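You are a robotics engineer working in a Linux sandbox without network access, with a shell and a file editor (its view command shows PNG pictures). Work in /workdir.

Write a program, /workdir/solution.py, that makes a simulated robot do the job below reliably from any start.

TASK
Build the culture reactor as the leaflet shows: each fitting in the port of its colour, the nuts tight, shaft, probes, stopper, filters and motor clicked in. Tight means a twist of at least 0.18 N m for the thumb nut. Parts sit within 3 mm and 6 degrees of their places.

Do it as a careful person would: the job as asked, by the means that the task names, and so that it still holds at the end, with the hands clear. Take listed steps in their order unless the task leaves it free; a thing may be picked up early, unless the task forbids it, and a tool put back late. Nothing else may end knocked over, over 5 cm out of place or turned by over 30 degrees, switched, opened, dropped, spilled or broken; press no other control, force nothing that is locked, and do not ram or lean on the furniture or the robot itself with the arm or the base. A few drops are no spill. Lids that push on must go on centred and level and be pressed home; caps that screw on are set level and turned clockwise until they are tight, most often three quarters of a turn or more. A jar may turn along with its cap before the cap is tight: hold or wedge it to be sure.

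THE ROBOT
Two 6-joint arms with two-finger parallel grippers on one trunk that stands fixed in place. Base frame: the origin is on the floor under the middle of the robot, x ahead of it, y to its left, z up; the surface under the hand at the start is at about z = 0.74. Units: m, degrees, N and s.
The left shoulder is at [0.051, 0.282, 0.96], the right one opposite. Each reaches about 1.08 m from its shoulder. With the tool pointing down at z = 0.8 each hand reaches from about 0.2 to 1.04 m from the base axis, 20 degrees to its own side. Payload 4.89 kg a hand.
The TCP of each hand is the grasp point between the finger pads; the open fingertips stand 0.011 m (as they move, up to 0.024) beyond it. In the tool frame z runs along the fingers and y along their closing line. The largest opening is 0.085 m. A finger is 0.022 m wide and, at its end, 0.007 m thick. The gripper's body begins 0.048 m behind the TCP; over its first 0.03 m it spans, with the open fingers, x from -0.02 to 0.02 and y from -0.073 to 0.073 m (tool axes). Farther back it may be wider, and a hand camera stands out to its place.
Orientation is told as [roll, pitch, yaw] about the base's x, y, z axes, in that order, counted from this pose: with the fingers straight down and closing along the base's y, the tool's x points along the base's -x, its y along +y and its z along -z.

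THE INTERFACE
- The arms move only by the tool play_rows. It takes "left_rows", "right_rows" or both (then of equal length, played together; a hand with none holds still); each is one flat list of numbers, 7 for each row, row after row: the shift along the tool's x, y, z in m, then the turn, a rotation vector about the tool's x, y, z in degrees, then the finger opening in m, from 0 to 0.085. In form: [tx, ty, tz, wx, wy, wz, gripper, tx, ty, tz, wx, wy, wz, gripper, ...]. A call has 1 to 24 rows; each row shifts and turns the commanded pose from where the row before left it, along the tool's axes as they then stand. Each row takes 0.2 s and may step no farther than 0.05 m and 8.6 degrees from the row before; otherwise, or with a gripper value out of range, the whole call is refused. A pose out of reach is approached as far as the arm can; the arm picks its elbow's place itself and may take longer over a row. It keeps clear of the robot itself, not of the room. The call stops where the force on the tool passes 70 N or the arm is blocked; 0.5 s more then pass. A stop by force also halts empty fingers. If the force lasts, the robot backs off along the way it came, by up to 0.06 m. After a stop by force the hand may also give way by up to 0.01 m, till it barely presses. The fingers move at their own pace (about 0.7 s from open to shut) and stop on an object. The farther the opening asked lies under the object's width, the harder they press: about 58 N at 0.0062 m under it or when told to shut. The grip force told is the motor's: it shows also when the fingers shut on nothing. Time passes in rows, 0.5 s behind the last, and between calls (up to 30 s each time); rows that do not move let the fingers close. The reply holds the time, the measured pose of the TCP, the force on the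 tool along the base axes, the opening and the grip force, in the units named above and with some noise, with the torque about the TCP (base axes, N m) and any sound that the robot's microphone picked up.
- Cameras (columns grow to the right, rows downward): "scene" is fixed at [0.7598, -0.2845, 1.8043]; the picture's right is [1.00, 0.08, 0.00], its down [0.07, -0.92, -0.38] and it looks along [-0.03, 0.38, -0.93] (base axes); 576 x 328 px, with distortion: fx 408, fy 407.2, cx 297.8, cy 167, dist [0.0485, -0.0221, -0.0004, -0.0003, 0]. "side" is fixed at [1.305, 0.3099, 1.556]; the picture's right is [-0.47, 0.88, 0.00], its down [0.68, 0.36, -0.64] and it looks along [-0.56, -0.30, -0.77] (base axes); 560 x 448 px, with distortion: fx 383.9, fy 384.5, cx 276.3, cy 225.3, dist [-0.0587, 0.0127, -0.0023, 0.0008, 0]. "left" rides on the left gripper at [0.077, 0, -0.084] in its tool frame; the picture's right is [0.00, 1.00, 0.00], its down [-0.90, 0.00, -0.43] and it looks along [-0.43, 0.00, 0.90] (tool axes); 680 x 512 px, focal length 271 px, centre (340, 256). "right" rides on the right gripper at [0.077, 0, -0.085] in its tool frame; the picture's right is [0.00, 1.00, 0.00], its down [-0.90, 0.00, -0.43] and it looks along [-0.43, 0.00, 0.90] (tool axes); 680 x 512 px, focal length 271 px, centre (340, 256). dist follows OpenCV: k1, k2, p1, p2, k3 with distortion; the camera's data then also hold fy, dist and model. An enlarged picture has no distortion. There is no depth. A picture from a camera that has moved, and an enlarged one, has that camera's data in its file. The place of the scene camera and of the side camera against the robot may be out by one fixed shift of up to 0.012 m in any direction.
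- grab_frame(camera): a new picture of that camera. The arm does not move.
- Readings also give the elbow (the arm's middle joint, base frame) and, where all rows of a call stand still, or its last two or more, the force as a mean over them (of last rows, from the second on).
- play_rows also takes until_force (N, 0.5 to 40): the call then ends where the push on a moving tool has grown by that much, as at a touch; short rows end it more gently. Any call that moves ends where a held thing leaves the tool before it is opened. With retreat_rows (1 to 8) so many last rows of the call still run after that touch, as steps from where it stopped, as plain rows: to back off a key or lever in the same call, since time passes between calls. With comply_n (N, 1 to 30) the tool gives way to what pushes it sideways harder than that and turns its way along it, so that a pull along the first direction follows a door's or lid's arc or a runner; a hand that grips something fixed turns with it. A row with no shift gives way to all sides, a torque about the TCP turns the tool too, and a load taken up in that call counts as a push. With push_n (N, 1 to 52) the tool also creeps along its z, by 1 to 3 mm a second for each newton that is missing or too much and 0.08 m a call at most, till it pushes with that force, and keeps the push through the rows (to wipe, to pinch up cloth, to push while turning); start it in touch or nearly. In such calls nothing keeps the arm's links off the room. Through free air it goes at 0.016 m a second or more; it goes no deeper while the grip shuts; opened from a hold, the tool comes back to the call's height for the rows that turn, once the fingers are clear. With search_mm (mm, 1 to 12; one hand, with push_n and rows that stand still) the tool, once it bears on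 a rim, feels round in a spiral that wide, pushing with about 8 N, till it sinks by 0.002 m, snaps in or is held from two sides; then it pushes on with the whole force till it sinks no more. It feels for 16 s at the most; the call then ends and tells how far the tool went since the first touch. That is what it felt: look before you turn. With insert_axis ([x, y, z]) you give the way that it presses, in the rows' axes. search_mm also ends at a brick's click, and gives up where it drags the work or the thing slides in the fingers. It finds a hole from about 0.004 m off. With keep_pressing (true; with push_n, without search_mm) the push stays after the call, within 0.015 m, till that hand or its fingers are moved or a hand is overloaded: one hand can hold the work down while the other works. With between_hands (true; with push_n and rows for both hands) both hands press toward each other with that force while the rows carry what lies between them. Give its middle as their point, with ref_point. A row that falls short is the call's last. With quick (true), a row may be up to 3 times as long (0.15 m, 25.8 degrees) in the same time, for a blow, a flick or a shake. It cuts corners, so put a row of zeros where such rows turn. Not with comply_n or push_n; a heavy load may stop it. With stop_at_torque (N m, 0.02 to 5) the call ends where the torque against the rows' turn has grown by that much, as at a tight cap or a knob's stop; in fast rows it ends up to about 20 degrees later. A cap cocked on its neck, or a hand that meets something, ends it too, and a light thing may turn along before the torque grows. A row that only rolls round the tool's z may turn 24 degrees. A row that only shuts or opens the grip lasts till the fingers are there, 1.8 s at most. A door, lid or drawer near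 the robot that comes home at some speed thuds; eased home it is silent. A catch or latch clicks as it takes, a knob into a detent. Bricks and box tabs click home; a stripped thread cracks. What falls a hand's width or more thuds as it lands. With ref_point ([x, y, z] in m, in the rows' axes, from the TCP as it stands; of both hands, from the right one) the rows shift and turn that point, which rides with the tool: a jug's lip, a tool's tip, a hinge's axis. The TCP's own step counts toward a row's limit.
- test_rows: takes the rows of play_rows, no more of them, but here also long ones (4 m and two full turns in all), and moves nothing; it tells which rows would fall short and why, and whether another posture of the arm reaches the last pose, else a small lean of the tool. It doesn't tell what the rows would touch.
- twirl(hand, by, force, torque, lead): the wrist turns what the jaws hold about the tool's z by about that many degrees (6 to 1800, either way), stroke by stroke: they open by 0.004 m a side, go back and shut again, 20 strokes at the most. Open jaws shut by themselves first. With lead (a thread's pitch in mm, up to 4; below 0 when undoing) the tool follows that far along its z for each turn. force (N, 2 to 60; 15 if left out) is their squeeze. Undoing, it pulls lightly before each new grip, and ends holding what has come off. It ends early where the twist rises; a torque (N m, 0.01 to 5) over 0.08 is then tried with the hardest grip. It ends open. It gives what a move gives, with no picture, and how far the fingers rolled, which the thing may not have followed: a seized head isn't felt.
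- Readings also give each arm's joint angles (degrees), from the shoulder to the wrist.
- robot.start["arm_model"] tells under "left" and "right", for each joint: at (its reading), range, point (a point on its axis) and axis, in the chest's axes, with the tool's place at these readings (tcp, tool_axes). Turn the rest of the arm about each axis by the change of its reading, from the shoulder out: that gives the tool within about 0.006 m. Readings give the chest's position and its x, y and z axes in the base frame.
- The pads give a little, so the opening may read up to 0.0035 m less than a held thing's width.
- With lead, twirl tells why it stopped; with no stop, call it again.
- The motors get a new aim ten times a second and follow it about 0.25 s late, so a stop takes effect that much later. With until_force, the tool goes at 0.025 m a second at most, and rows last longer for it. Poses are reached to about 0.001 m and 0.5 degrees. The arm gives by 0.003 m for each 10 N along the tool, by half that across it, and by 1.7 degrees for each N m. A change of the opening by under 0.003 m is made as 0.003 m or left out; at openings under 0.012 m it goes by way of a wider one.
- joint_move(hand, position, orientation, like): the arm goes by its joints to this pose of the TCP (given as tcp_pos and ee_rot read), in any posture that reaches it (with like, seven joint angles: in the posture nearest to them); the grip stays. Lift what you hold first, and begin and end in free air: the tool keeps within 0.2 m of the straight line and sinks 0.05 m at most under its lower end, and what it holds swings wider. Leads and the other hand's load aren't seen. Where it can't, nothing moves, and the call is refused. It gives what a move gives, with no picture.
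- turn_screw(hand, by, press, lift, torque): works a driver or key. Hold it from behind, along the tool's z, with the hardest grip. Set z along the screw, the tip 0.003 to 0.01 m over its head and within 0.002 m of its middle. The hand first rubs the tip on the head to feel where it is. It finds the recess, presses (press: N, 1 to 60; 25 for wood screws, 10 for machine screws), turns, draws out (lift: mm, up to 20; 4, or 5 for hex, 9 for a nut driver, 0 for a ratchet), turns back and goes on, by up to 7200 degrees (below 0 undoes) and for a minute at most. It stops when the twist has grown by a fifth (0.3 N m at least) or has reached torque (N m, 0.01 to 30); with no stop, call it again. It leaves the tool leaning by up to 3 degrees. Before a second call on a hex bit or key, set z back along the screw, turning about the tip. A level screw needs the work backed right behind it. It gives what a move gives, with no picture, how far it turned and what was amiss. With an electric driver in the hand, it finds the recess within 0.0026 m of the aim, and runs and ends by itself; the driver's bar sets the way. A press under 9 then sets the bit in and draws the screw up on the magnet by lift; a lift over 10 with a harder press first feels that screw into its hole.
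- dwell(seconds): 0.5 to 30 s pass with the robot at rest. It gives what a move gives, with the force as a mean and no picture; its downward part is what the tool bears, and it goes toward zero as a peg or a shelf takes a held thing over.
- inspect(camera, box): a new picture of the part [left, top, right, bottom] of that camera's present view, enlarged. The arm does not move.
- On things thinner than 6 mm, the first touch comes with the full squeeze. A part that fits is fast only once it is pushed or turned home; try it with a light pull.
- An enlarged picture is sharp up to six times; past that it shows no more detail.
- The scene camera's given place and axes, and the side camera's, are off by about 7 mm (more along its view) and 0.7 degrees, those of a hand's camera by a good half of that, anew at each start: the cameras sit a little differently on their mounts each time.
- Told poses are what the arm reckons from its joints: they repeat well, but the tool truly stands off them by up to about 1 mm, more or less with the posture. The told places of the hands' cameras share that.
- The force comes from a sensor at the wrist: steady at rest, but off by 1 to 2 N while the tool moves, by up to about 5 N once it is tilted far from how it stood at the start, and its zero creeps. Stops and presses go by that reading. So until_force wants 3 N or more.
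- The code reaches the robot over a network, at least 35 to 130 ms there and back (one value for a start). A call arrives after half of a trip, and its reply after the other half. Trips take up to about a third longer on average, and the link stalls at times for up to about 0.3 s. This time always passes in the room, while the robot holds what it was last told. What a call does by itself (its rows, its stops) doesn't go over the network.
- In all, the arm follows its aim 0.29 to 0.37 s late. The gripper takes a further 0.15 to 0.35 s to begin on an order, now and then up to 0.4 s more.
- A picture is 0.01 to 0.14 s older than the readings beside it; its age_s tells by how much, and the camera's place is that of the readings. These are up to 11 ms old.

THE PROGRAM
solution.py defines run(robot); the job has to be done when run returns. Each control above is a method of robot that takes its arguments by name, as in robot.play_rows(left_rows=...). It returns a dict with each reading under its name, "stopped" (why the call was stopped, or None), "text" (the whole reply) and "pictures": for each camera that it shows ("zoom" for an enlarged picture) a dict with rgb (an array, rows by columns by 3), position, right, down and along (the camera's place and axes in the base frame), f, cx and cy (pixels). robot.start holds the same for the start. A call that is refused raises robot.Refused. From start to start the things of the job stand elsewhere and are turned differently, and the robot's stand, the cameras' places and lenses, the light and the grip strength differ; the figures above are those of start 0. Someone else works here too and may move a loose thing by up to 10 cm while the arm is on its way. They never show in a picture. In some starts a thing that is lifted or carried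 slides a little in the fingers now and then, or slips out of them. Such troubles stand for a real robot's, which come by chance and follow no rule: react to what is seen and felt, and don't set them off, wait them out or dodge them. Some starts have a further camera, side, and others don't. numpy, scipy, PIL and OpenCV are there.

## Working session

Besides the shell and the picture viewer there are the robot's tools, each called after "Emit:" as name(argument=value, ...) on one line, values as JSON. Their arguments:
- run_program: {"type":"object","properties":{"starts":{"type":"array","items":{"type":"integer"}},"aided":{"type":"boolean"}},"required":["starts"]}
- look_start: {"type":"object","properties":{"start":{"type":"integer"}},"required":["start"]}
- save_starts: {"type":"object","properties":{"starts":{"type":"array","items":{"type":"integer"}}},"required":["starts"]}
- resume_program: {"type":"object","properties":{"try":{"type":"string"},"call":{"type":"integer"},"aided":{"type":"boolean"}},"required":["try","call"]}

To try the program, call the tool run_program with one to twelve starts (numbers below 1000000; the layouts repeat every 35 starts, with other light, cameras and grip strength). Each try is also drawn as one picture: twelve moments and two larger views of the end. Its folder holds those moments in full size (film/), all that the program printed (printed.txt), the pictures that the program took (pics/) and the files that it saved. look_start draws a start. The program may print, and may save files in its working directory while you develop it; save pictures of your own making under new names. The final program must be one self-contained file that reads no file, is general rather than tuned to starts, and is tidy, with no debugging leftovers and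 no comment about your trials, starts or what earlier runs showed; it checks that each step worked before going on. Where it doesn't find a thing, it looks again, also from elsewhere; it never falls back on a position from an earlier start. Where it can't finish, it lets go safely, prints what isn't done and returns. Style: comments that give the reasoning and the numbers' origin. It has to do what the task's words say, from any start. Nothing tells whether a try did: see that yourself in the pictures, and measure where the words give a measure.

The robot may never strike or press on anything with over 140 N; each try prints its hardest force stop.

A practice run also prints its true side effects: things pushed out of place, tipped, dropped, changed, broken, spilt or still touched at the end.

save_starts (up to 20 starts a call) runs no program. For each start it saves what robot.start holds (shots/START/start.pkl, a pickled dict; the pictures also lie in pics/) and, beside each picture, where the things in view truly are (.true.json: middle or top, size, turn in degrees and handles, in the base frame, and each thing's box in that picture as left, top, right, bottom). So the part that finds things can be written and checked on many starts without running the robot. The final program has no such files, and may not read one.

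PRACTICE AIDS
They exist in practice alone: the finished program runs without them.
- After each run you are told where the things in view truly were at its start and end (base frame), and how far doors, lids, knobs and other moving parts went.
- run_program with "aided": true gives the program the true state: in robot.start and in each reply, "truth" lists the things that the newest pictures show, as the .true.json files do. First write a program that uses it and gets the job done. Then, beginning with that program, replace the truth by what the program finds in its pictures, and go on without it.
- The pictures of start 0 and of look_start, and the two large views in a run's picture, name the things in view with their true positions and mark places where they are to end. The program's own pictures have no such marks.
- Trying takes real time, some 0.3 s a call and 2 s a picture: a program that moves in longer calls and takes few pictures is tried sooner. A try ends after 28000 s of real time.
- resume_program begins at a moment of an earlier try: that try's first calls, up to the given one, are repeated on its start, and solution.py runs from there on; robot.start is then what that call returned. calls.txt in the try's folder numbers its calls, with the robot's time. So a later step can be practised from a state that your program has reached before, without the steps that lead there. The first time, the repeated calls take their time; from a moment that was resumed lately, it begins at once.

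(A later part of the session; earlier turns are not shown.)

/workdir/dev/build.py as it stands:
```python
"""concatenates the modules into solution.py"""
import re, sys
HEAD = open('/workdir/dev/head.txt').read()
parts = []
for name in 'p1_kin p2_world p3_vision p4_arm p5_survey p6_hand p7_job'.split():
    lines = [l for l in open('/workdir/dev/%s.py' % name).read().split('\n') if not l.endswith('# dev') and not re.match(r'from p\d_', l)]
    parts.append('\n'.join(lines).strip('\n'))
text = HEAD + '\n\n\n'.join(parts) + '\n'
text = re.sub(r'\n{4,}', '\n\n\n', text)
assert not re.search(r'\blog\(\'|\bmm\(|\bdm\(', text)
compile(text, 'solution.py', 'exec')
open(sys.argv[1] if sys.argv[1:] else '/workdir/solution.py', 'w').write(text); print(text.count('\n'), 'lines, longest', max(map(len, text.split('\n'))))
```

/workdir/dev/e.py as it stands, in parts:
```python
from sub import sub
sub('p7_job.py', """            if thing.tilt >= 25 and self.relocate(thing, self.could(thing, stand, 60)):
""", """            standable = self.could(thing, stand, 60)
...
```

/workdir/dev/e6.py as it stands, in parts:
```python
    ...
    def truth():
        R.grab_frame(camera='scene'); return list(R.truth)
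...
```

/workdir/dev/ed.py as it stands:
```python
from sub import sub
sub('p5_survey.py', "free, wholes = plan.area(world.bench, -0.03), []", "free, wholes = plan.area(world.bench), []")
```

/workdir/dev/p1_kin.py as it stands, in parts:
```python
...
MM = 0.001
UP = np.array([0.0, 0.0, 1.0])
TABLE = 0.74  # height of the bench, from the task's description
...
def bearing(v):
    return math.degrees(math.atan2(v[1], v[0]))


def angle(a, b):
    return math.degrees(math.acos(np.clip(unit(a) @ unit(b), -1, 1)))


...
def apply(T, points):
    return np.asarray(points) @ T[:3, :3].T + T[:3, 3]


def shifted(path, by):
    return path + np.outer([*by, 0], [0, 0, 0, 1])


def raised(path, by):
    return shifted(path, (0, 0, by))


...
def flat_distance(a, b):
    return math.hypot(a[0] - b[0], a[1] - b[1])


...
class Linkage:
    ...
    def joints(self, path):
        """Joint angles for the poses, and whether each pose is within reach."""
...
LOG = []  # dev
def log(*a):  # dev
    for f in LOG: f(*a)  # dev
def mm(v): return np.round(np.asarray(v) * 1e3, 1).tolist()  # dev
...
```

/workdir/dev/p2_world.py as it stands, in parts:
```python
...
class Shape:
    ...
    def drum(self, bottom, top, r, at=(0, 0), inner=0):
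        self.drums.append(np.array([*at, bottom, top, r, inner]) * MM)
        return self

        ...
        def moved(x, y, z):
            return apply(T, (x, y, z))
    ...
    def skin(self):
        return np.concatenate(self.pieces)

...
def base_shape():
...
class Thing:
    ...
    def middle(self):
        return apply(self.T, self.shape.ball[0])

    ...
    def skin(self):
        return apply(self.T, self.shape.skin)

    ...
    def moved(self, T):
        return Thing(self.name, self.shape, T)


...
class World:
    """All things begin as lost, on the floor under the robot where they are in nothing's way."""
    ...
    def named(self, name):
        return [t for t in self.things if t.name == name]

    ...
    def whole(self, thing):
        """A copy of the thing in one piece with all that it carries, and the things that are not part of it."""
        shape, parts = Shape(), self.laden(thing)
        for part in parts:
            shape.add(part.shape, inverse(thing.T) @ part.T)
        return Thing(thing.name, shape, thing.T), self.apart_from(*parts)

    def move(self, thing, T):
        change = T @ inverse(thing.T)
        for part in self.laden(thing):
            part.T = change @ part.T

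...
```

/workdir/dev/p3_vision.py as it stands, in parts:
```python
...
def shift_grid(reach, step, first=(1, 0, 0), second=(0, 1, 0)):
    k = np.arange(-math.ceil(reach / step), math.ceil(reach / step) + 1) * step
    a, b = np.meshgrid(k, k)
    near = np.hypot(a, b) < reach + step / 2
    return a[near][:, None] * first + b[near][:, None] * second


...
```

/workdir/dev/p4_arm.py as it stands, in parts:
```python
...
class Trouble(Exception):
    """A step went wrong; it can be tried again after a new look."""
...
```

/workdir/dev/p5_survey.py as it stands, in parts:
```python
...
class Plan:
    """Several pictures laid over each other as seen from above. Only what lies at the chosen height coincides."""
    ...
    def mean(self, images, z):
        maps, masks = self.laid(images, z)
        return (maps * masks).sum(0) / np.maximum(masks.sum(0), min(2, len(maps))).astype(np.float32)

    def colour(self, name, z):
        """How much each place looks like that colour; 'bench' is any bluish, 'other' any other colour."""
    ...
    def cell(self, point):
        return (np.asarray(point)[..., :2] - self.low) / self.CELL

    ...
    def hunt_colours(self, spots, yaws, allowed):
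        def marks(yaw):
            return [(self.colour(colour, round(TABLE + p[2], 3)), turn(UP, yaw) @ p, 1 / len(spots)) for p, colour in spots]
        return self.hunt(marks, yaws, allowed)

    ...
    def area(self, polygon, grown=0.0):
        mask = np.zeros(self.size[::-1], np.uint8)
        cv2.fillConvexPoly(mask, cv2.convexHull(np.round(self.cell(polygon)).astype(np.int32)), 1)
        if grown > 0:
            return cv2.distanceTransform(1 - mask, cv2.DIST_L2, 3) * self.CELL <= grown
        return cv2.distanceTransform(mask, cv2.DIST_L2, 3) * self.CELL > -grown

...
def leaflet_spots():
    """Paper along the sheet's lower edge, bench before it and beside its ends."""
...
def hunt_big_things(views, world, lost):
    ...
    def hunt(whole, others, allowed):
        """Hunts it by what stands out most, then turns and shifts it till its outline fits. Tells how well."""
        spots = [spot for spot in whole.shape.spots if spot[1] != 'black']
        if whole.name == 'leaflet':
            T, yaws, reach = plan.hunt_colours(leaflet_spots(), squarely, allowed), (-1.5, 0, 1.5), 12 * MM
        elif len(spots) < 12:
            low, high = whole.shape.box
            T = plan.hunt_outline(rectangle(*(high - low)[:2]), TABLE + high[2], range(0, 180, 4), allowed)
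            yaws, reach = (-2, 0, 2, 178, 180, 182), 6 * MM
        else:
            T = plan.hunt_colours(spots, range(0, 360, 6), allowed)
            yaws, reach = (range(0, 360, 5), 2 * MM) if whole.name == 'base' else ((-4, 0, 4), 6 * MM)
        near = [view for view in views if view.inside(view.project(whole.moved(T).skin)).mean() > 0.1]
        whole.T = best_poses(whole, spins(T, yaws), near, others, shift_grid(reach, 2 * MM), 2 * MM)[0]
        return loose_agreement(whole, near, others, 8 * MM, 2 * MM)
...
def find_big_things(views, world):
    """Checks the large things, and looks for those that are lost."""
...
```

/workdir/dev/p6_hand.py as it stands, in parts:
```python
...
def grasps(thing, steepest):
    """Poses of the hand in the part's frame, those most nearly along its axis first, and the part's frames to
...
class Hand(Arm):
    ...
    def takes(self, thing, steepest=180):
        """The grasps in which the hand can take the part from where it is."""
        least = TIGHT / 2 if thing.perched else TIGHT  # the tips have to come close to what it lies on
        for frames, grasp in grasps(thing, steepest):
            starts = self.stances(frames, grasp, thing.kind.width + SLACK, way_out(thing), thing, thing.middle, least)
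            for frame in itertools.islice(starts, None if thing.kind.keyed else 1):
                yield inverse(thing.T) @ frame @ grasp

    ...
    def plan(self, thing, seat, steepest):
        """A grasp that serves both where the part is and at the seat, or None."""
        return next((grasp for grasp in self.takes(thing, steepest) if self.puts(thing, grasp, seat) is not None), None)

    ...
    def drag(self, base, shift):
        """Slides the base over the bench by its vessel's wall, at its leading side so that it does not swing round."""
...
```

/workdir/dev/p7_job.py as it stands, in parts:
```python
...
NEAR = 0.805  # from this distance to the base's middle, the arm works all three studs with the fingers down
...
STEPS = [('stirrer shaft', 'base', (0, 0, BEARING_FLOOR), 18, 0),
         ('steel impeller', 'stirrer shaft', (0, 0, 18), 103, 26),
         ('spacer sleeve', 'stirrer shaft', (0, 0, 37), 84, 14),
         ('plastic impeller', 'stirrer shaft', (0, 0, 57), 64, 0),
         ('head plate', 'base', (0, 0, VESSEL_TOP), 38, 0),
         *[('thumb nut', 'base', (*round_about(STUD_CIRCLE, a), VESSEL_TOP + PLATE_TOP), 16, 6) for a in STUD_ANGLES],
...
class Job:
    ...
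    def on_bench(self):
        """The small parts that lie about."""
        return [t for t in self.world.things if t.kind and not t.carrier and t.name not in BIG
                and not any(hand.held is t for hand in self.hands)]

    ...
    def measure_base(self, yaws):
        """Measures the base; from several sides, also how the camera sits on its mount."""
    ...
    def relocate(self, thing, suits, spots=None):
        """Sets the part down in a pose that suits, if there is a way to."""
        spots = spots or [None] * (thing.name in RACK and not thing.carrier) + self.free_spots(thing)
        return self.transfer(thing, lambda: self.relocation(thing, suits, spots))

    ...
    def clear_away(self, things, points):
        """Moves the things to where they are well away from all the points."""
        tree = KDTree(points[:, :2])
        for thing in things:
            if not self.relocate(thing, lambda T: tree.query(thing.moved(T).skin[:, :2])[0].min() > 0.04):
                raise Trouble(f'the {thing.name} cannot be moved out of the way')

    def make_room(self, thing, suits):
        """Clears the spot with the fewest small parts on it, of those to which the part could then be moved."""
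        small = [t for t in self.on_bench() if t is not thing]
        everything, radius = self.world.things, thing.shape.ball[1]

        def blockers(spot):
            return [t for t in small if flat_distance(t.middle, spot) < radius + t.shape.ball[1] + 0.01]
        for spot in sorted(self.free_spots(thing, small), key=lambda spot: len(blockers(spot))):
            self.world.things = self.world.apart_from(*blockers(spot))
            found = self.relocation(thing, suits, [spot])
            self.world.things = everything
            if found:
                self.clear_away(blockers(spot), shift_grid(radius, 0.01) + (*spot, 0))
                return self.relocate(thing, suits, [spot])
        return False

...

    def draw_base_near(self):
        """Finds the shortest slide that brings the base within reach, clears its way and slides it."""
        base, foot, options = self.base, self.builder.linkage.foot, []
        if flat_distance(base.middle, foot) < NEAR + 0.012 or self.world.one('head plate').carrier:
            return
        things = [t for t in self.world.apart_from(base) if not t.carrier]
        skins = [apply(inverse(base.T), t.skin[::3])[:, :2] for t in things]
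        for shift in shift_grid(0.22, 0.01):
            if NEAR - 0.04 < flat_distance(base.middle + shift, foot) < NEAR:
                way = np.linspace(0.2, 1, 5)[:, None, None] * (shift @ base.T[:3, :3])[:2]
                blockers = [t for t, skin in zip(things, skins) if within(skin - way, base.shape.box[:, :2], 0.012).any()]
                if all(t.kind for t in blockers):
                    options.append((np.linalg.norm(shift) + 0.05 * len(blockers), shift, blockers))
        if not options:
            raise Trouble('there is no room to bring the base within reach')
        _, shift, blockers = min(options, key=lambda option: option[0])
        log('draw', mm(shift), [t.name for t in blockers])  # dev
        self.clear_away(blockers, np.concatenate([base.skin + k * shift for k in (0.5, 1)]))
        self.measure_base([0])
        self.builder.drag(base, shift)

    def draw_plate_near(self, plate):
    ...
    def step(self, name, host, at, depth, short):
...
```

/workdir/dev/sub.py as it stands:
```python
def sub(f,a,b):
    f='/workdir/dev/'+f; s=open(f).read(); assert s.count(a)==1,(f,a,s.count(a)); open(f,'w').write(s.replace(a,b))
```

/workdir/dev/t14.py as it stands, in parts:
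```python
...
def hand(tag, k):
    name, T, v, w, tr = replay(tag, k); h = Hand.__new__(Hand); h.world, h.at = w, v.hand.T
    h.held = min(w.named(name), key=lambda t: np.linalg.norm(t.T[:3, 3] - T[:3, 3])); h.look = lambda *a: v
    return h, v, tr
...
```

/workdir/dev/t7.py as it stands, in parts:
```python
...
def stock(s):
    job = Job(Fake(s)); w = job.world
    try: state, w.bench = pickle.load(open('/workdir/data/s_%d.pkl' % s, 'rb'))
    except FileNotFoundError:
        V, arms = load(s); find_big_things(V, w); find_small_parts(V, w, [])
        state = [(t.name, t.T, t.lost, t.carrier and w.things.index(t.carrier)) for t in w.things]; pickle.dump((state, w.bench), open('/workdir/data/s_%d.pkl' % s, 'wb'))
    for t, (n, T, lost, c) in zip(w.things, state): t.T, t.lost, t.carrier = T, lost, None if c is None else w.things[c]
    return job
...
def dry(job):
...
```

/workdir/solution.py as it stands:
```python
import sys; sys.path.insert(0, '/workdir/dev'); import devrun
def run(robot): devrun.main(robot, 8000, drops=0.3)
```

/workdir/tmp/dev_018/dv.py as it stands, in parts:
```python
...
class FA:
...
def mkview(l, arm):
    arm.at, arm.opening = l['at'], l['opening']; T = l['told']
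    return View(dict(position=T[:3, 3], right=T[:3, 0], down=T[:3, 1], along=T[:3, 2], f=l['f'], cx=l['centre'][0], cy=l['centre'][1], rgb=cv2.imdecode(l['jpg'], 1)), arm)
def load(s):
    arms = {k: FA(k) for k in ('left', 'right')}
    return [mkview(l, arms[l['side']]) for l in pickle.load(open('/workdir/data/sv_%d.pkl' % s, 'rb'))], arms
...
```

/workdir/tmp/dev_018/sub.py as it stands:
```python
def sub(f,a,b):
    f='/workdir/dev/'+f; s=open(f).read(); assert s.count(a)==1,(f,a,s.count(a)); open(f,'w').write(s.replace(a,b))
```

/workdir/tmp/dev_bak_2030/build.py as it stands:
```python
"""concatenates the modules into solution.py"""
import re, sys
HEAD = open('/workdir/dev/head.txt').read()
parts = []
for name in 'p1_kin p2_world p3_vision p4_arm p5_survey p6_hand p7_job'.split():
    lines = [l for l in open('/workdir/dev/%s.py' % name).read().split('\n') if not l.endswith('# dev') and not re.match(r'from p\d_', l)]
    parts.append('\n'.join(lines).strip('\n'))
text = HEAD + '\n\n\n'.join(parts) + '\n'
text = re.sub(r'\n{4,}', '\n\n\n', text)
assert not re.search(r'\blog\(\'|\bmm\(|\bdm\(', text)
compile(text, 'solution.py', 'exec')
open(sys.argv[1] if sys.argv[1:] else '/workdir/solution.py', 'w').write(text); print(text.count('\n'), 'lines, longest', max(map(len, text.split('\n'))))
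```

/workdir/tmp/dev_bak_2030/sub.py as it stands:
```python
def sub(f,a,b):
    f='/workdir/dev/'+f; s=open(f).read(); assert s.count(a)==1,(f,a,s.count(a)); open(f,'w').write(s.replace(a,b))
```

View /workdir/tmp/a.png

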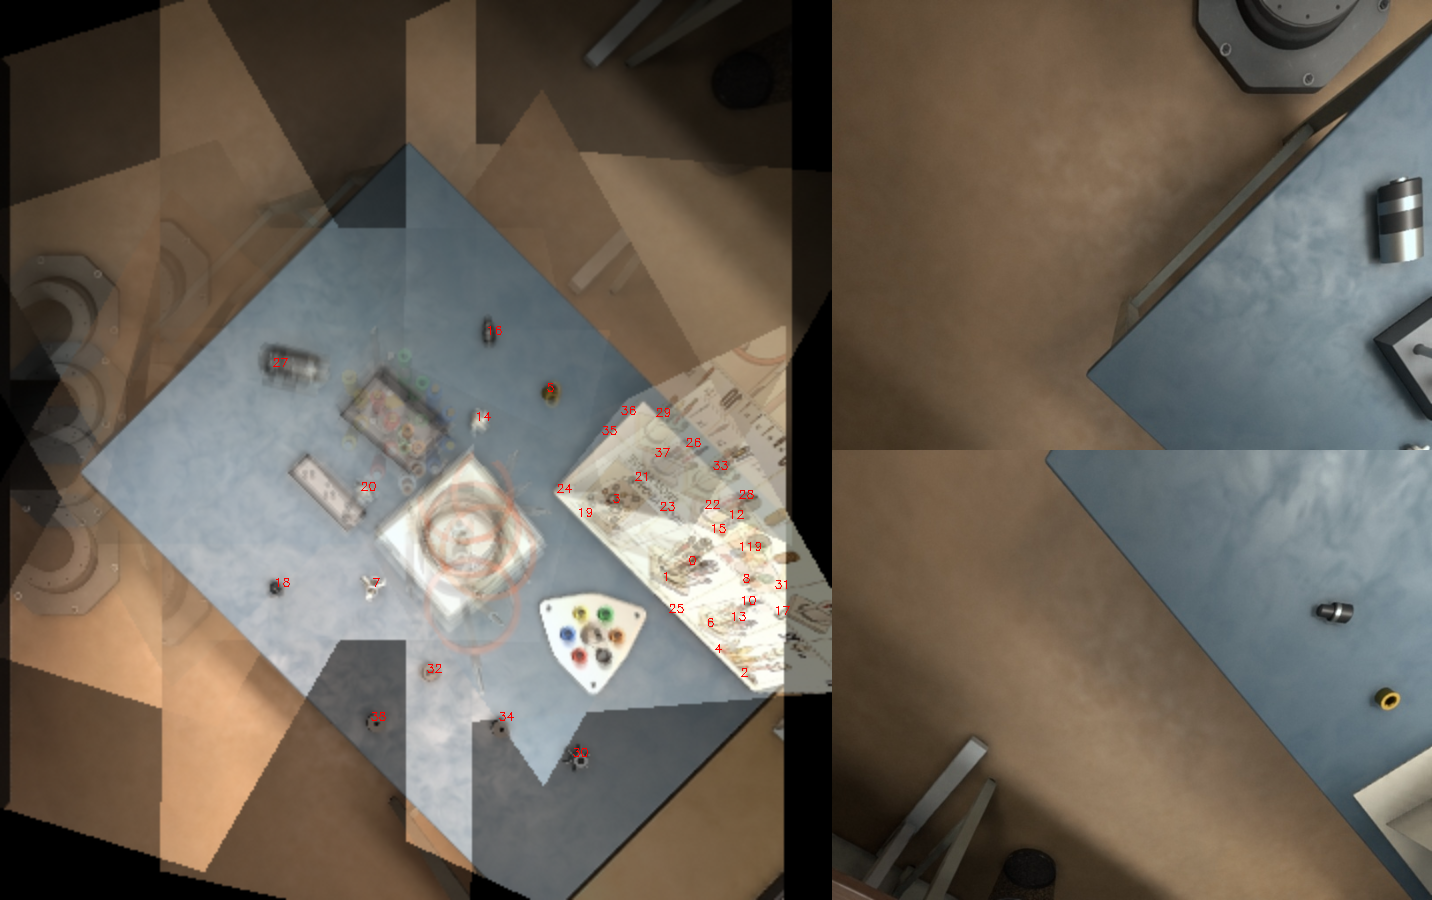

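```bash
cd /workdir/dev; cat > t35.py <<'EOF'
from t7 import *
import glob
fs = sorted(glob.glob('../log/02[0-6]_*/sv1.pkl') + glob.glob('../log/01[89]_*/sv1.pkl'))
seen = set()
for f in fs[::-1]:
    s = int(f.split('start')[1].split('/')[0]) % 35
    if s in seen or s % 2 != int(sys.argv[1]): continue
    seen.add(s)
    L = pickle.load(open(f, 'rb')); L = L[0] if isinstance(L, tuple) else L; arms = {k: FA(k) for k in ('left', 'right')}
    V = [mkview(l, arms[l['side']]) for l in L]; w = World(); out = []
    p1_kin.LOG[:] = [lambda *a: out.append(a[1][:4] + ' ' + '/'.join(x[1:] for x in a[2:]))]
    find_big_things(V, w); print(s, *out[5:], '||', *[o for o in out[:5] if '/' in o], flush=True)
EOF
./py t35.py 0 > ../tmp/o0.txt 2>&1 & ./py t35.py 1 > ../tmp/o1.txt 2>&1; wait; cat ../tmp/o0.txt ../tmp/o1.txt
```

```text
4 base .55 rack .54 leaf .91 head .63 hold .78 ||
34 base .56 rack .59 leaf .81 head .73 hold .78 || rack .48/.07/.08/.03
24 base .59 rack .58 leaf .81 head .67 hold .77 ||
18 base .61 rack .59 leaf .88 head .66 hold .78 ||
32 base .61 rack .59 leaf .85 head .66 hold .78 || head .49/.16/.09/.10
30 base .61 rack .60 leaf .86 head .63 hold .78 ||
28 base .57 rack .54 leaf .86 head .65 hold .78 ||
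6 base .60 rack .60 leaf .84 head .71 hold .76 ||
16 base .62 rack .59 leaf .87 head .64 hold .76 ||
10 base .58 rack .53 leaf .83 head .67 hold .75 ||
20 base .63 rack .60 leaf .85 head .67 hold .80 ||
14 base .57 rack .58 leaf .81 head .67 hold .78 ||
12 base .52 rack .50 leaf .82 head .66 hold .74 || base .46/.02/.02/.07 rack .49/.22/.10/.11
8 base .60 rack .57 leaf .91 head .68 hold .77 ||
22 base .55 rack .59 leaf .85 head .66 hold .73 ||
2 base .59 rack .59 leaf .87 head .68 hold .77 ||
26 base .60 rack .55 leaf .84 head .69 hold .78 ||
0 base .55 rack .58 leaf .76 head .66 hold .78 || rack .49/.08/.11/.09
31 base .60 rack .57 leaf .90 head .66 hold .78 ||
23 base .52 rack .55 leaf .79 head .68 hold .71 || base .48/.02/.01/.03 leaf .40/.45/.42/.45 head .42/.09/.16/.12
21 base .55 rack .56 leaf .88 head .67 hold .76 ||
13 base .55 rack .57 leaf .89 head .66 hold .77 ||
1 base .58 rack .56 leaf .82 head .66 hold .78 ||
33 base .60 rack .57 leaf .90 head .09/.10/.10/.13 hold .78 || head .09/.09/.11/.13
29 base .55 rack .54 leaf .76 head .65 hold .77 ||
27 base .56 rack .52 leaf .40/.42/.41/.46 head .62 hold .77 || rack .50/.09/.08/.06 leaf .39/.41/.45/.40
25 base .61 rack .59 leaf .81 head .66 hold .76 ||
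15 base .59 rack .56 leaf .85 head .67 hold .76 ||
19 base .51 rack .53 leaf .87 head .65 hold .74 ||
17 base .55 rack .51 leaf .91 head .63 hold .74 ||
7 base .50/.08/.02/.02 rack .56 leaf .80 head .65 hold .76 || rack .48/.11/.06/.07
5 base .59 rack .58 leaf .87 head .63 hold .78 ||
11 base .53 rack .55 leaf .79 head .51 hold .74 || head .47/.10/.11/.11
9 base .54 rack .59 leaf .78 head .61 hold .69 ||
3 base .61 rack .56 leaf .90 head .69 hold .78 ||
```

```bash
cd /workdir/dev; cat > t34.py <<'EOF'
from t7 import *
ims = []
for tag in ('023_start27', '026_start23', '024_start33'):
    L = pickle.load(open('../log/%s/sv1.pkl' % tag, 'rb'))[0]; arms = {k: FA(k) for k in ('left', 'right')}
    V = [mkview(l, arms[l['side']]) for l in L]; w = World()
    hc = Plan.hunt_colours; found = []
    def spy(s, spots, yaws, allowed):
        T = hc(s, spots, yaws, allowed)
        if spots[0][1] == 'other': found.append(T)
        return T
    Plan.hunt_colours = spy
    find_big_things(V, w); Plan.hunt_colours = hc
    P = Plan(V); im = P.mean([v.rgb.astype(np.float32) for v in V], TABLE).astype(np.uint8)[:, :, ::-1].copy()
    b = cv2.cvtColor((255 * P.colour('bench', TABLE)).clip(0, 255).astype(np.uint8), cv2.COLOR_GRAY2BGR)
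    for i, T in enumerate(found):
        pts = P.cell(apply(T, [(-.21, .1, 0), (-.21, 0, 0), (.21, 0, 0), (.21, .1, 0)])).astype(np.int32); cv2.polylines(b, [pts], False, (0, 0, 255), 1); cv2.putText(b, str(i), tuple(pts[1].tolist()), 0, .5, (0, 160, 0), 2)
        print(tag, i, mm(T[:2, 3]), round(bearing(T[:, 0])))
    cv2.polylines(b, [P.cell(w.bench).astype(np.int32)], True, (255, 0, 0), 1)
    ims.append(np.vstack([im, b]))
cv2.imwrite('../tmp/a.png', np.hstack(ims))
EOF
./py t34.py 2>&1 | cut -c1-400
```

```text
023_start27 0 [465.0, 253.0] 45
023_start27 1 [432.0, 220.0] 45
023_start27 2 [480.0, -158.0] 135
023_start27 3 [507.0, -185.0] 135
023_start27 4 [465.0, 253.0] 45
023_start27 5 [438.0, 226.0] 45
023_start27 6 [504.0, -182.0] 135
023_start27 7 [468.0, -146.0] 135
026_start23 0 [786.0, 493.0] 45
026_start23 1 [939.0, -329.0] -135
026_start23 2 [966.0, -302.0] -135
026_start23 3 [996.0, -272.0] -135
026_start23 4 [1137.0, 178.0] -135
024_start33 0 [1170.0, 274.0] -138
024_start33 1 [1170.0, 271.0] -138
```

View /workdir/tmp/a.png

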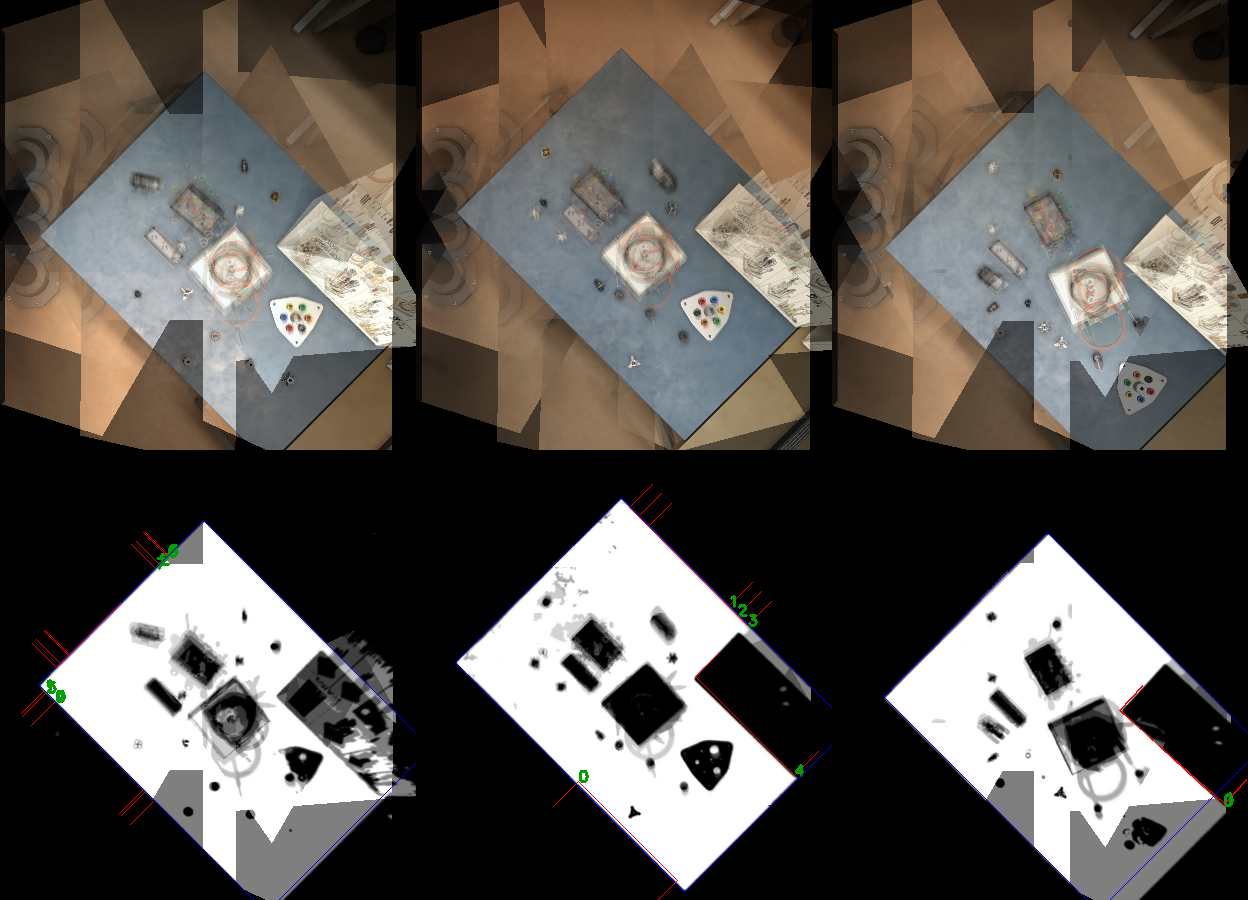

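```bash
cd /workdir/dev; cat > e1.py <<'EOF'
from sub import sub
sub('p5_survey.py', """        if whole.name == 'leaflet':
            T, yaws, reach = plan.hunt_colours(leaflet_spots(), squarely, allowed), (-1.5, 0, 1.5), 12 * MM
""", """        if whole.name == 'leaflet':  # the bench's own edge looks much like the sheet's, so that is left out
            T = plan.hunt_colours(leaflet_spots(), squarely, allowed & plan.area(world.bench, -0.08))
            yaws, reach = (-1.5, 0, 1.5), 12 * MM
""")
EOF
./py e1.py; (./py t19.py ../log/023_start27/sv1.pkl ../log/026_start23/sv1.pkl ../log/023_start{29,30,32}/sv1.pkl  2>&1 | cut -c1-200) & (./py t7.py 31 34 3 8 12 17 2>&1 | cut -c1-500); wait
```

```text
31 left cpu 13 rows 821 draw [-70.0, 110.0, 0.0] ['steel impeller'] | MOVE steel l 0 | stirr 22 | MOVE space l 12 | head  45 | TROUBLE there is no way to bring the thumb nut to its place | TROUBLE the thumb nut cannot be found | FAIL the thumb nut could not be fitted
34 left cpu 23 rows 1891 head  12 | MOVE thumb l 12 | MOVE blank l 90 | blank 30 | filte 30 | filte 30 | MOVE motor l 60
3 left cpu 21 rows 1904 head  22 | MOVE blank l 105 | blank 52 | filte 30 | MOVE filte l 90 | filte 30 | MOVE motor l 60
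8 left cpu 12 rows 1834 head  22 | MOVE thumb l 12 | MOVE thumb l 45 | blank 30 | filte 30 | filte 30 | MOVE motor l 60
12 left cpu 24 rows 1871 stirr 22 | MOVE thumb l 22 | MOVE blank l 90 | blank 60 | tempe 12 | oxyge 12 | air p 12 | filte 60 | filte 60 | MOVE motor l 60
17 left cpu 23 rows 2146 draw [-80.0, 100.0, 0.0] [] | stirr 12 | MOVE space l 22 | head  45 | MOVE thumb l 12 | MOVE thumb l 12 | blank 60 | oxyge 12 | air p 12 | MOVE filte l 105 | filte 45 | MOVE filte l 105 | filte 45 | MOVE motor l 60
27 cpu 36 worst 3 [-0.5, 2.1, 3.8] [-0.5, -2.3, 11.1] left 1
23 cpu 47 worst 2 [2.2, -1.0, 12.8] [7.2, 2.9, 7.3] left 2
29 cpu 35 worst 2 [-0.2, 0.7, 1.7] [-0.5, 0.8, 4.3] left 2
30 cpu 35 worst 2 [1.5, -8.4, 1.9] [4.5, -0.8, 2.6] left 0
32 cpu 31 worst 1 [1.1, 2.2, -0.7] [-1.7, 3.9, -2.1] left 1
```

```bash
cd /workdir/dev; grep -E "==|TROUBLE|relocate|draw|drag|pick" ../log/026_start31/log.txt | cut -c1-170 | head -40; cat > t34.py <<'EOF'
from t7 import *
import p7_job
job = stock(31); st = p7_job.STEPS[:]; p7_job.STEPS[:] = st[:5]; dry(job); p7_job.STEPS[:] = st; p7_job.ATTEMPTS = 1
p1_kin.LOG[:] = [lambda *a: print(*a) if a[0].strip() in ('relocate', 'pick', 'TROUBLE', 'shoved') else 0]
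try:
    for s in st[5:8]: job.step(*s)
except Trouble as e: print(e)
for t in job.world.things[1:]: print(t.name, mm(t.middle), t.lost, t.carrier and t.carrier.name) if not t.carrier else 0
pickle.dump(job.world, open('../tmp/w.pkl', 'wb'))
for t in job.world.named('thumb nut'):
    print(mm(t.middle), [len(list(h.takes(t))) for h in job.hands], [round(flat_distance(t.middle, h.linkage.foot), 3) for h in job.hands])
EOF
./py t34.py 2>&1 | cut -c1-200
```

```text
0/0s == stage 0  cpu 0
46/63s == stage 1 stirrer shaft cpu 61
46/63s draw [-70.0, 110.0, 0.0] ['steel impeller']
49/98s relocate steel impeller left [540.0, -5.0] lean 0 tilt 0 to 0
73/147s drag [-70.0, 110.0, 0.0] [-70.7, 106.7, -1.8] 6.8 [ 4.4 -9.7 -0.4]
94/183s pick stirrer shaft lean 22 [3.6, -3.0, 120.8]
118/233s TROUBLE the stirrer shaft did not go in
129/261s TROUBLE the stirrer shaft did not go in
145/298s TROUBLE the stirrer shaft did not go in
180/356s TROUBLE the top of the stirrer shaft was not felt
241/451s TROUBLE there is no way to bring the stirrer shaft to its place
241/451s TROUBLE there is no way to bring the stirrer shaft to its place
241/451s TROUBLE there is no way to bring the stirrer shaft to its place
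241/451s TROUBLE there is no way to bring the stirrer shaft to its place
pick thumb nut lean 0 [0.0, 0.0, 29.0]
pick thumb nut lean 0 [0.0, 0.0, 29.0]
thumb nut, attempt 1: there is no way to bring the thumb nut to its place
TROUBLE there is no way to bring the thumb nut to its place
the thumb nut could not be fitted
rack [788.6, -142.1, 759.5] False None
base [820.2, 160.1, 806.0] False None
leaflet [1234.8, 56.1, 869.7] False None
holder [695.7, -46.8, 749.0] False None
thumb nut [1070.5, 93.1, 749.0] True None
drive coupling [628.5, 193.6, 749.0] False None
blanking stopper [628.0, -145.1, 748.8] False None
filter [623.7, 89.2, 752.3] False None
filter [725.9, -72.6, 752.3] False None
motor [665.4, -246.2, 759.0] False None
[1070.5, 93.1, 749.0] [0, 0] [1.062, 1.133]
[855.5, 225.1, 865.0] [15, 8] [0.819, 1.024]
[853.6, 93.9, 865.0] [15, 12] [0.858, 0.945]
```

```bash
cd /workdir/dev; for i in $(seq 0 34); do [ -f ../data/s_$i.pkl ] || echo -n "$i "; done; echo; (./py t7.py 0 1 2 4 5 6 7 9 10 11 13 14 15 16 > ../tmp/o0.txt 2>&1) & (./py t7.py 18 19 20 21 22 23 24 25 26 27 28 29 30 32 33 > ../tmp/o1.txt 2>&1); wait; cat ../tmp/o0.txt ../tmp/o1.txt | sed -E 's/\| (filte|blank|tempe|oxyge|air p|acidi|vent) +[0-9]+ //g' | cut -c1-330
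```

```text
0 left cpu 22 rows 1783 head  30 | MOVE thumb l 12 | MOVE motor l 60
1 left cpu 25 rows 2072 draw [-110.0, 90.0, 0.0] ['thumb nut', 'motor'] | MOVE thumb l 0 | MOVE motor l 90 | stirr 12 | head  38 | MOVE filte l 90 | MOVE motor l 60
2 left cpu 29 rows 2057 draw [-30.0, 20.0, 0.0] ['blanking stopper'] | MOVE blank l 105 | head  12 | MOVE thumb l 22 | MOVE blank l 90 | MOVE motor l 60
4 left cpu 29 rows 2313 draw [-80.0, 70.0, 0.0] ['thumb nut'] | MOVE thumb l 0 | stirr 12 | MOVE plast r 22 | head  45 | MOVE thumb l 12 | MOVE drive r 12 | MOVE motor l 60
5 left cpu 51 rows 2087 draw [-70.0, 10.0, 0.0] ['plastic impeller'] | MOVE plast l 0 | head  38 | MOVE motor r 105 | MOVE motor l 60
6 right cpu 25 rows 1951 MOVE plast r 22 | head  22 | MOVE thumb r 12 | MOVE blank r 90 | MOVE motor r 60
7 left cpu 18 rows 1786 MOVE steel l 12 | MOVE motor l 60
9 left cpu 26 rows 1916 MOVE steel l 12 | head  38 | MOVE blank l 90 | MOVE filte l 90 | MOVE motor l 60
10 left cpu 22 rows 1868 draw [-30.0, 30.0, 0.0] ['motor'] | MOVE motor l 90 | stirr 12 | MOVE steel l 12 | head  22 | MOVE motor l 60
11 left cpu 24 rows 2015 draw [-50.0, 30.0, 0.0] ['steel impeller'] | MOVE steel l 0 | MOVE plast l 30 | head  30 | MOVE filte l 105 | MOVE motor r 60
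13 left cpu 73 rows 1999 head  38 | MOVE thumb l 12 | MOVE blank l 90 | MOVE motor l 105 | MOVE motor l 60
14 left cpu 19 rows 1900 draw [-20.0, 10.0, 0.0] [] | head  12 | MOVE filte l 90 | MOVE motor l 60
15 left cpu 25 rows 2045 draw [-120.0, 50.0, 0.0] ['steel impeller'] | MOVE steel l 0 | head  30 | MOVE drive r 0 | MOVE motor l 60
16 right cpu 40 rows 2162 MOVE space r 12 | head  22 | MOVE thumb r 12 | MOVE thumb r 12 | MOVE thumb r 38 | MOVE blank r 90 | MOVE filte r 90 | MOVE filte r 90 | MOVE motor r 60
18 left cpu 53 rows 2012 draw [-50.0, 50.0, 0.0] ['plastic impeller', 'thumb nut'] | MOVE plast l 0 | MOVE thumb l 0 | stirr 12 | head  30 | MOVE motor l 60
19 left cpu 23 rows 1990 draw [-110.0, 20.0, 0.0] ['spacer sleeve', 'thumb nut'] | MOVE space l 0 | MOVE thumb l 0 | stirr 12 | head  30 | MOVE filte l 90 | MOVE motor l 60
20 left cpu 25 rows 1834 draw [-20.0, 0.0, 0.0] [] | head  12 | MOVE thumb l 12 | MOVE filte l 90 | MOVE motor l 60
21 left cpu 28 rows 2157 draw [-60.0, 50.0, 0.0] ['steel impeller', 'thumb nut'] | MOVE steel l 0 | MOVE thumb l 0 | MOVE head  l 38 | MOVE thumb l 12 | MOVE motor l 60
22 right cpu 87 rows 2145 MOVE plast r 22 | head  22 | MOVE thumb l 22 | MOVE motor r 90 | MOVE motor r 60
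23 left cpu 71 rows 1946 draw [-30.0, -10.0, -0.0] [] | MOVE steel l 12 | head  22 | MOVE motor l 105 | MOVE motor l 60
24 right cpu 29 rows 1939 MOVE steel r 12 | MOVE plast r 12 | head  30 | MOVE thumb r 22 | MOVE filte r 90 | MOVE motor r 60
25 right cpu 25 rows 2121 MOVE head  l 38 | MOVE thumb r 22 | MOVE thumb r 30 | MOVE filte r 90 | MOVE motor r 60
26 left cpu 23 rows 2042 draw [-50.0, 90.0, 0.0] ['blanking stopper'] | MOVE blank l 90 | stirr 12 | head  12 | MOVE thumb l 12 | MOVE motor l 60
27 left cpu 64 rows 2146 draw [-20.0, 0.0, 0.0] [] | MOVE steel l 12 | head  22 | MOVE drive r 22 | MOVE filte l 90 | MOVE filte l 90 | MOVE motor l 60
28 left cpu 20 rows 1942 draw [-50.0, 40.0, 0.0] ['thumb nut'] | MOVE thumb l 0 | stirr 12 | head  12 | MOVE motor r 60
29 left cpu 55 rows 1887 MOVE plast l 12 | head  12 | MOVE motor l 60
```

```bash
cd /workdir/dev; (./py t7.py 30 32 33 > ../tmp/o1.txt 2>&1) & cat > t34.py <<'EOF'
from t7 import *
job = stock(31); w = job.world; h = job.builder = job.hands[0]
nut = max(w.named('thumb nut'), key=lambda t: t.middle[0]); print(mm(nut.middle), [mm(t['centre']) for t in truth(31) if 'nut' in t['name']])
for t in w.things[1:]: print(t.name, mm(t.middle[:2]), round(flat_distance(t.middle, h.linkage.foot), 3), end='; ') if not t.carrier else 0
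print(); print('now', [len(list(h.takes(nut))) for h in job.hands])
T0 = job.base.T.copy()
for dx in (-.2, -.15, -.1, -.07, -.04, 0):
    row = []
    for dy in (-.1, -.05, 0, .05, .11, .15, .2, .25):
        w.move(job.base, shifted(T0, (dx, dy, 0))); row.append('%d(%.2f)' % (len(list(h.takes(nut))), flat_distance(job.base.middle, h.linkage.foot)))
    print(dx, *row)
w.things.remove(job.base); print('no base', [round(angle(-g[:3,2], UP)) for g in h.takes(nut)])
w.things[:] = [w.things[0], nut]; print('alone', [round(angle(-g[:3,2], UP)) for g in h.takes(nut)])
for f, g in grasps(nut, 180): print(round(angle(-g[:3,2], UP)), h.linkage.joints(f @ g)[1].sum(), h.linkage.joints(raised(f @ g, .04))[1].sum(), end=' | ')
EOF
./py t34.py 2>&1 | cut -c1-900; wait; cat ../tmp/o1.txt | cut -c1-300
```

```text
[1070.5, 93.1, 749.0] [[962.0, 363.0, 749.0], [800.0, 307.0, 749.0], [1071.0, 94.0, 749.0]]
rack [788.6, -142.1] 0.92; base [890.2, 50.1] 0.909; leaflet [1234.8, 56.1] 1.23; holder [695.7, -46.8] 0.789; steel impeller [797.9, 234.2] 0.761; spacer sleeve [719.3, 112.7] 0.727; plastic impeller [913.6, 323.6] 0.859; head plate [1112.5, 233.4] 1.069; thumb nut [1070.5, 93.1] 1.062; thumb nut [961.4, 362.6] 0.903; thumb nut [799.4, 306.8] 0.748; drive coupling [628.5, 193.6] 0.612; blanking stopper [628.0, -145.1] 0.801; filter [623.7, 89.2] 0.654; filter [725.9, -72.6] 0.828; motor [665.4, -246.2] 0.9; 
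now [3, 0]
-0.2 3(0.79) 3(0.76) 3(0.73) 3(0.71) 3(0.68) 3(0.67) 1(0.65) 1(0.64)
-0.15 3(0.83) 3(0.80) 3(0.77) 3(0.75) 1(0.73) 0(0.71) 0(0.70) 0(0.69)
-0.1 3(0.87) 3(0.84) 3(0.82) 1(0.80) 0(0.78) 0(0.76) 0(0.75) 0(0.74)
-0.07 3(0.89) 3(0.87) 3(0.85) 1(0.82) 0(0.80) 0(0.79) 0(0.78) 0(0.77)
-0.04 3(0.92) 3(0.89) 3(0.87) 1(0.85) 0(0.83) 0(0.82) 0(0.81) 0(0.80)
0 3(0.95) 3(0.93) 3(0.91) 0(0.89) 0(0.87) 0(0.86) 0(0.85) 0(0.84)
no base [45, 45, 52]
alone [45, 45, 52, 60]
0 0 0 | 12 0 0 | 12 0 0 | 22 0 0 | 22 0 0 | 30 0 0 | 30 0 0 | 38 0 0 | 38 0 0 | 45 1 1 | 45 3 3 | 52 2 2 | 52 5 5 | 60 1 1 | 60 5 5 | 75 0 0 | 75 0 3 | 90 0 0 | 90 0 0 | 105 0 0 | 105 0 0 | 120 0 0 | 120 0 0 | 
30 left cpu 63 rows 1970 head  12 | MOVE drive l 22 | MOVE blank l 105 | blank 45 | filte 30 | filte 30 | MOVE motor l 120 | MOVE motor l 60
32 left cpu 16 rows 1791 blank 30 | filte 52 | filte 45 | MOVE motor l 60
33 left cpu 35 rows 2154 draw [-70.0, 20.0, 0.0] ['steel impeller', 'spacer sleeve'] | MOVE steel l 0 | MOVE space l 0 | head  30 | MOVE thumb l 22 | MOVE drive l 12 | MOVE blank l 90 | blank 60 | filte 45 | MOVE filte l 90 | filte 30 | MOVE motor l 60
```

```bash
cd /workdir/dev; cat > e1.py <<'EOF'
from sub import sub
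sub('p7_job.py', '''    def draw_base_near(self):
        """Finds the shortest slide that brings the base within reach, clears its way and slides it."""
        base, foot, options = self.base, self.builder.linkage.foot, []
        if flat_distance(base.middle, foot) < NEAR + 0.012 or self.world.one('head plate').carrier:
            return
''', '''    def base_slide(self):
        """The shortest slide that brings the base within reach, and the parts that lie in its way."""
        base, foot, options = self.base, self.builder.linkage.foot, []
        if flat_distance(base.middle, foot) < NEAR + 0.012 or self.world.one('head plate').carrier:
            return np.zeros(3), []
''')
sub('p7_job.py', '''        _, shift, blockers = min(options, key=lambda option: option[0])
        log('draw', mm(shift), [t.name for t in blockers])  # dev
        self.clear_away(blockers, np.concatenate([base.skin + k * shift for k in (0.5, 1)]))
        self.measure_base([0])
        self.builder.drag(base, shift)
''', '''        return min(options, key=lambda option: option[0])[1:]

    def cut_off(self, shift):
        """The loose parts that no hand could take once the base is slid so and the reactor has its full height."""
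        self.world.things.append(Thing('reactor', base_shape().drum(20, 210, 55), shifted(self.base.T, shift)))
        parts = [t for t in self.on_bench() if all(next(hand.takes(t), None) is None for hand in self.hands)]
        self.world.things.pop()
        return parts

    def draw_base_near(self):
        """Brings the base within reach, after the parts that lie in its way or would end up out of reach behind it."""
        shift, blockers = self.base_slide()
        way = KDTree(np.concatenate([self.base.skin + k * shift for k in (0.5, 1)])[:, :2])
        if shift.any(): log('draw', mm(shift), [t.name for t in blockers])  # dev
        self.clear_away(blockers, way)
        for thing in self.cut_off(shift):
            log('draw', 'cut off', thing.name)  # dev
            with contextlib.suppress(Hindered):
                self.clear_away([thing], way)
        if shift.any():
            self.measure_base([0])
            self.builder.drag(self.base, shift)
''')
EOF
grep -n "clear_away" p7_job.py
```

```text
254:    def clear_away(self, things, points):
273:                self.clear_away(blockers(spot), shift_grid(radius, 0.01) + (*spot, 0))
303:        self.clear_away(blockers, np.concatenate([base.skin + k * shift for k in (0.5, 1)]))
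```

```bash
cd /workdir/dev; cat >> e1.py <<'EOF'
sub('p7_job.py', '''        way = KDTree(np.concatenate([self.base.skin + k * shift for k in (0.5, 1)])[:, :2])
''', '''        way = np.concatenate([self.base.skin + k * shift for k in (0.5, 1)])
''')
sub('p7_job.py', '''        self.clear_away(blockers, way)
        for thing in self.cut_off(shift):
            log('draw', 'cut off', thing.name)  # dev
            with contextlib.suppress(Hindered):
                self.clear_away([thing], way)
''', '''        if not all(self.clear_away(thing, way) for thing in blockers):
            raise Trouble('the way for the base cannot be cleared')
        for thing in self.cut_off(shift):
            log('draw', 'cut off', thing.name)  # dev
            self.clear_away(thing, way)
''')
sub('p7_job.py', '''    def clear_away(self, things, points):
        """Moves the things to where they are well away from all the points."""
        tree = KDTree(points[:, :2])
        for thing in things:
            if not self.relocate(thing, lambda T: tree.query(thing.moved(T).skin[:, :2])[0].min() > 0.04):
                raise Trouble(f'the {thing.name} cannot be moved out of the way')
''', '''    def clear_away(self, thing, points):
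        """Moves the part to where it is well away from all the points, if there is a way to."""
        tree = KDTree(points[:, :2])
        return self.relocate(thing, lambda T: tree.query(thing.moved(T).skin[:, :2])[0].min() > 0.04)
''')
sub('p7_job.py', '''            if found:
                self.clear_away(blockers(spot), shift_grid(radius, 0.01) + (*spot, 0))
                return self.relocate(thing, suits, [spot])
''', '''            if found and all(self.clear_away(t, shift_grid(radius, 0.01) + (*spot, 0)) for t in blockers(spot)):
                return self.relocate(thing, suits, [spot])
''')
EOF
./py e1.py; (./py t7.py 31 1 4 13 21 26 33 2>&1 | cut -c1-400) & (./py t7.py 0 2 6 15 16 18 19 25 2>&1 | cut -c1-200 | grep -E "cut|FAIL|Err"); wait
```

```text
18 left cpu 52 rows 2012 draw [-50.0, 50.0, 0.0] ['plastic impeller', 'thumb nut'] | MOVE plast l 0 | MOVE thumb l 0 | draw cut off filter | stirr 12 | head  30 | blank 30 | oxyge 22 | vent  12 | air 
31 left cpu 44 rows 2201 draw [-70.0, 110.0, 0.0] ['steel impeller'] | MOVE steel l 0 | draw cut off thumb nut | MOVE thumb l 45 | draw cut off filter | stirr 22 | MOVE space l 12 | head  45 | MOVE blank l 90 | blank 30 | tempe 12 | oxyge 22 | acidi 12 | vent  12 | air p 22 | filte 30 | filte 30 | MOVE motor l 60
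1 left cpu 26 rows 2072 draw [-110.0, 90.0, 0.0] ['thumb nut', 'motor'] | MOVE thumb l 0 | MOVE motor l 90 | stirr 12 | head  38 | blank 52 | oxyge 12 | air p 12 | filte 30 | MOVE filte l 90 | filte 45 | MOVE motor l 60
4 left cpu 28 rows 2313 draw [-80.0, 70.0, 0.0] ['thumb nut'] | MOVE thumb l 0 | stirr 12 | MOVE plast r 22 | head  45 | MOVE thumb l 12 | MOVE drive r 12 | blank 30 | oxyge 12 | air p 12 | filte 52 | filte 60 | MOVE motor l 60
13 left cpu 77 rows 2106 draw cut off blanking stopper | MOVE blank l 90 | head  38 | MOVE thumb l 12 | MOVE blank l 90 | blank 60 | filte 30 | filte 30 | MOVE motor l 105 | MOVE motor l 60
21 left cpu 27 rows 2157 draw [-60.0, 50.0, 0.0] ['steel impeller', 'thumb nut'] | MOVE steel l 0 | MOVE thumb l 0 | MOVE head  l 38 | MOVE thumb l 12 | blank 52 | filte 30 | filte 52 | MOVE motor l 60
26 left cpu 24 rows 2042 draw [-50.0, 90.0, 0.0] ['blanking stopper'] | MOVE blank l 90 | stirr 12 | head  12 | MOVE thumb l 12 | blank 45 | oxyge 22 | acidi 12 | vent  12 | air p 12 | filte 30 | filte 52 | MOVE motor l 60
33 left cpu 37 rows 2154 draw [-70.0, 20.0, 0.0] ['steel impeller', 'spacer sleeve'] | MOVE steel l 0 | MOVE space l 0 | head  30 | MOVE thumb l 22 | MOVE drive l 12 | MOVE blank l 90 | blank 60 | filte 45 | MOVE filte l 90 | filte 30 | MOVE motor l 60
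```

```bash
cd /workdir/dev; ./py build.py; cd /workdir; python -c "import solution"
```

```text
2325 lines, longest 140
```

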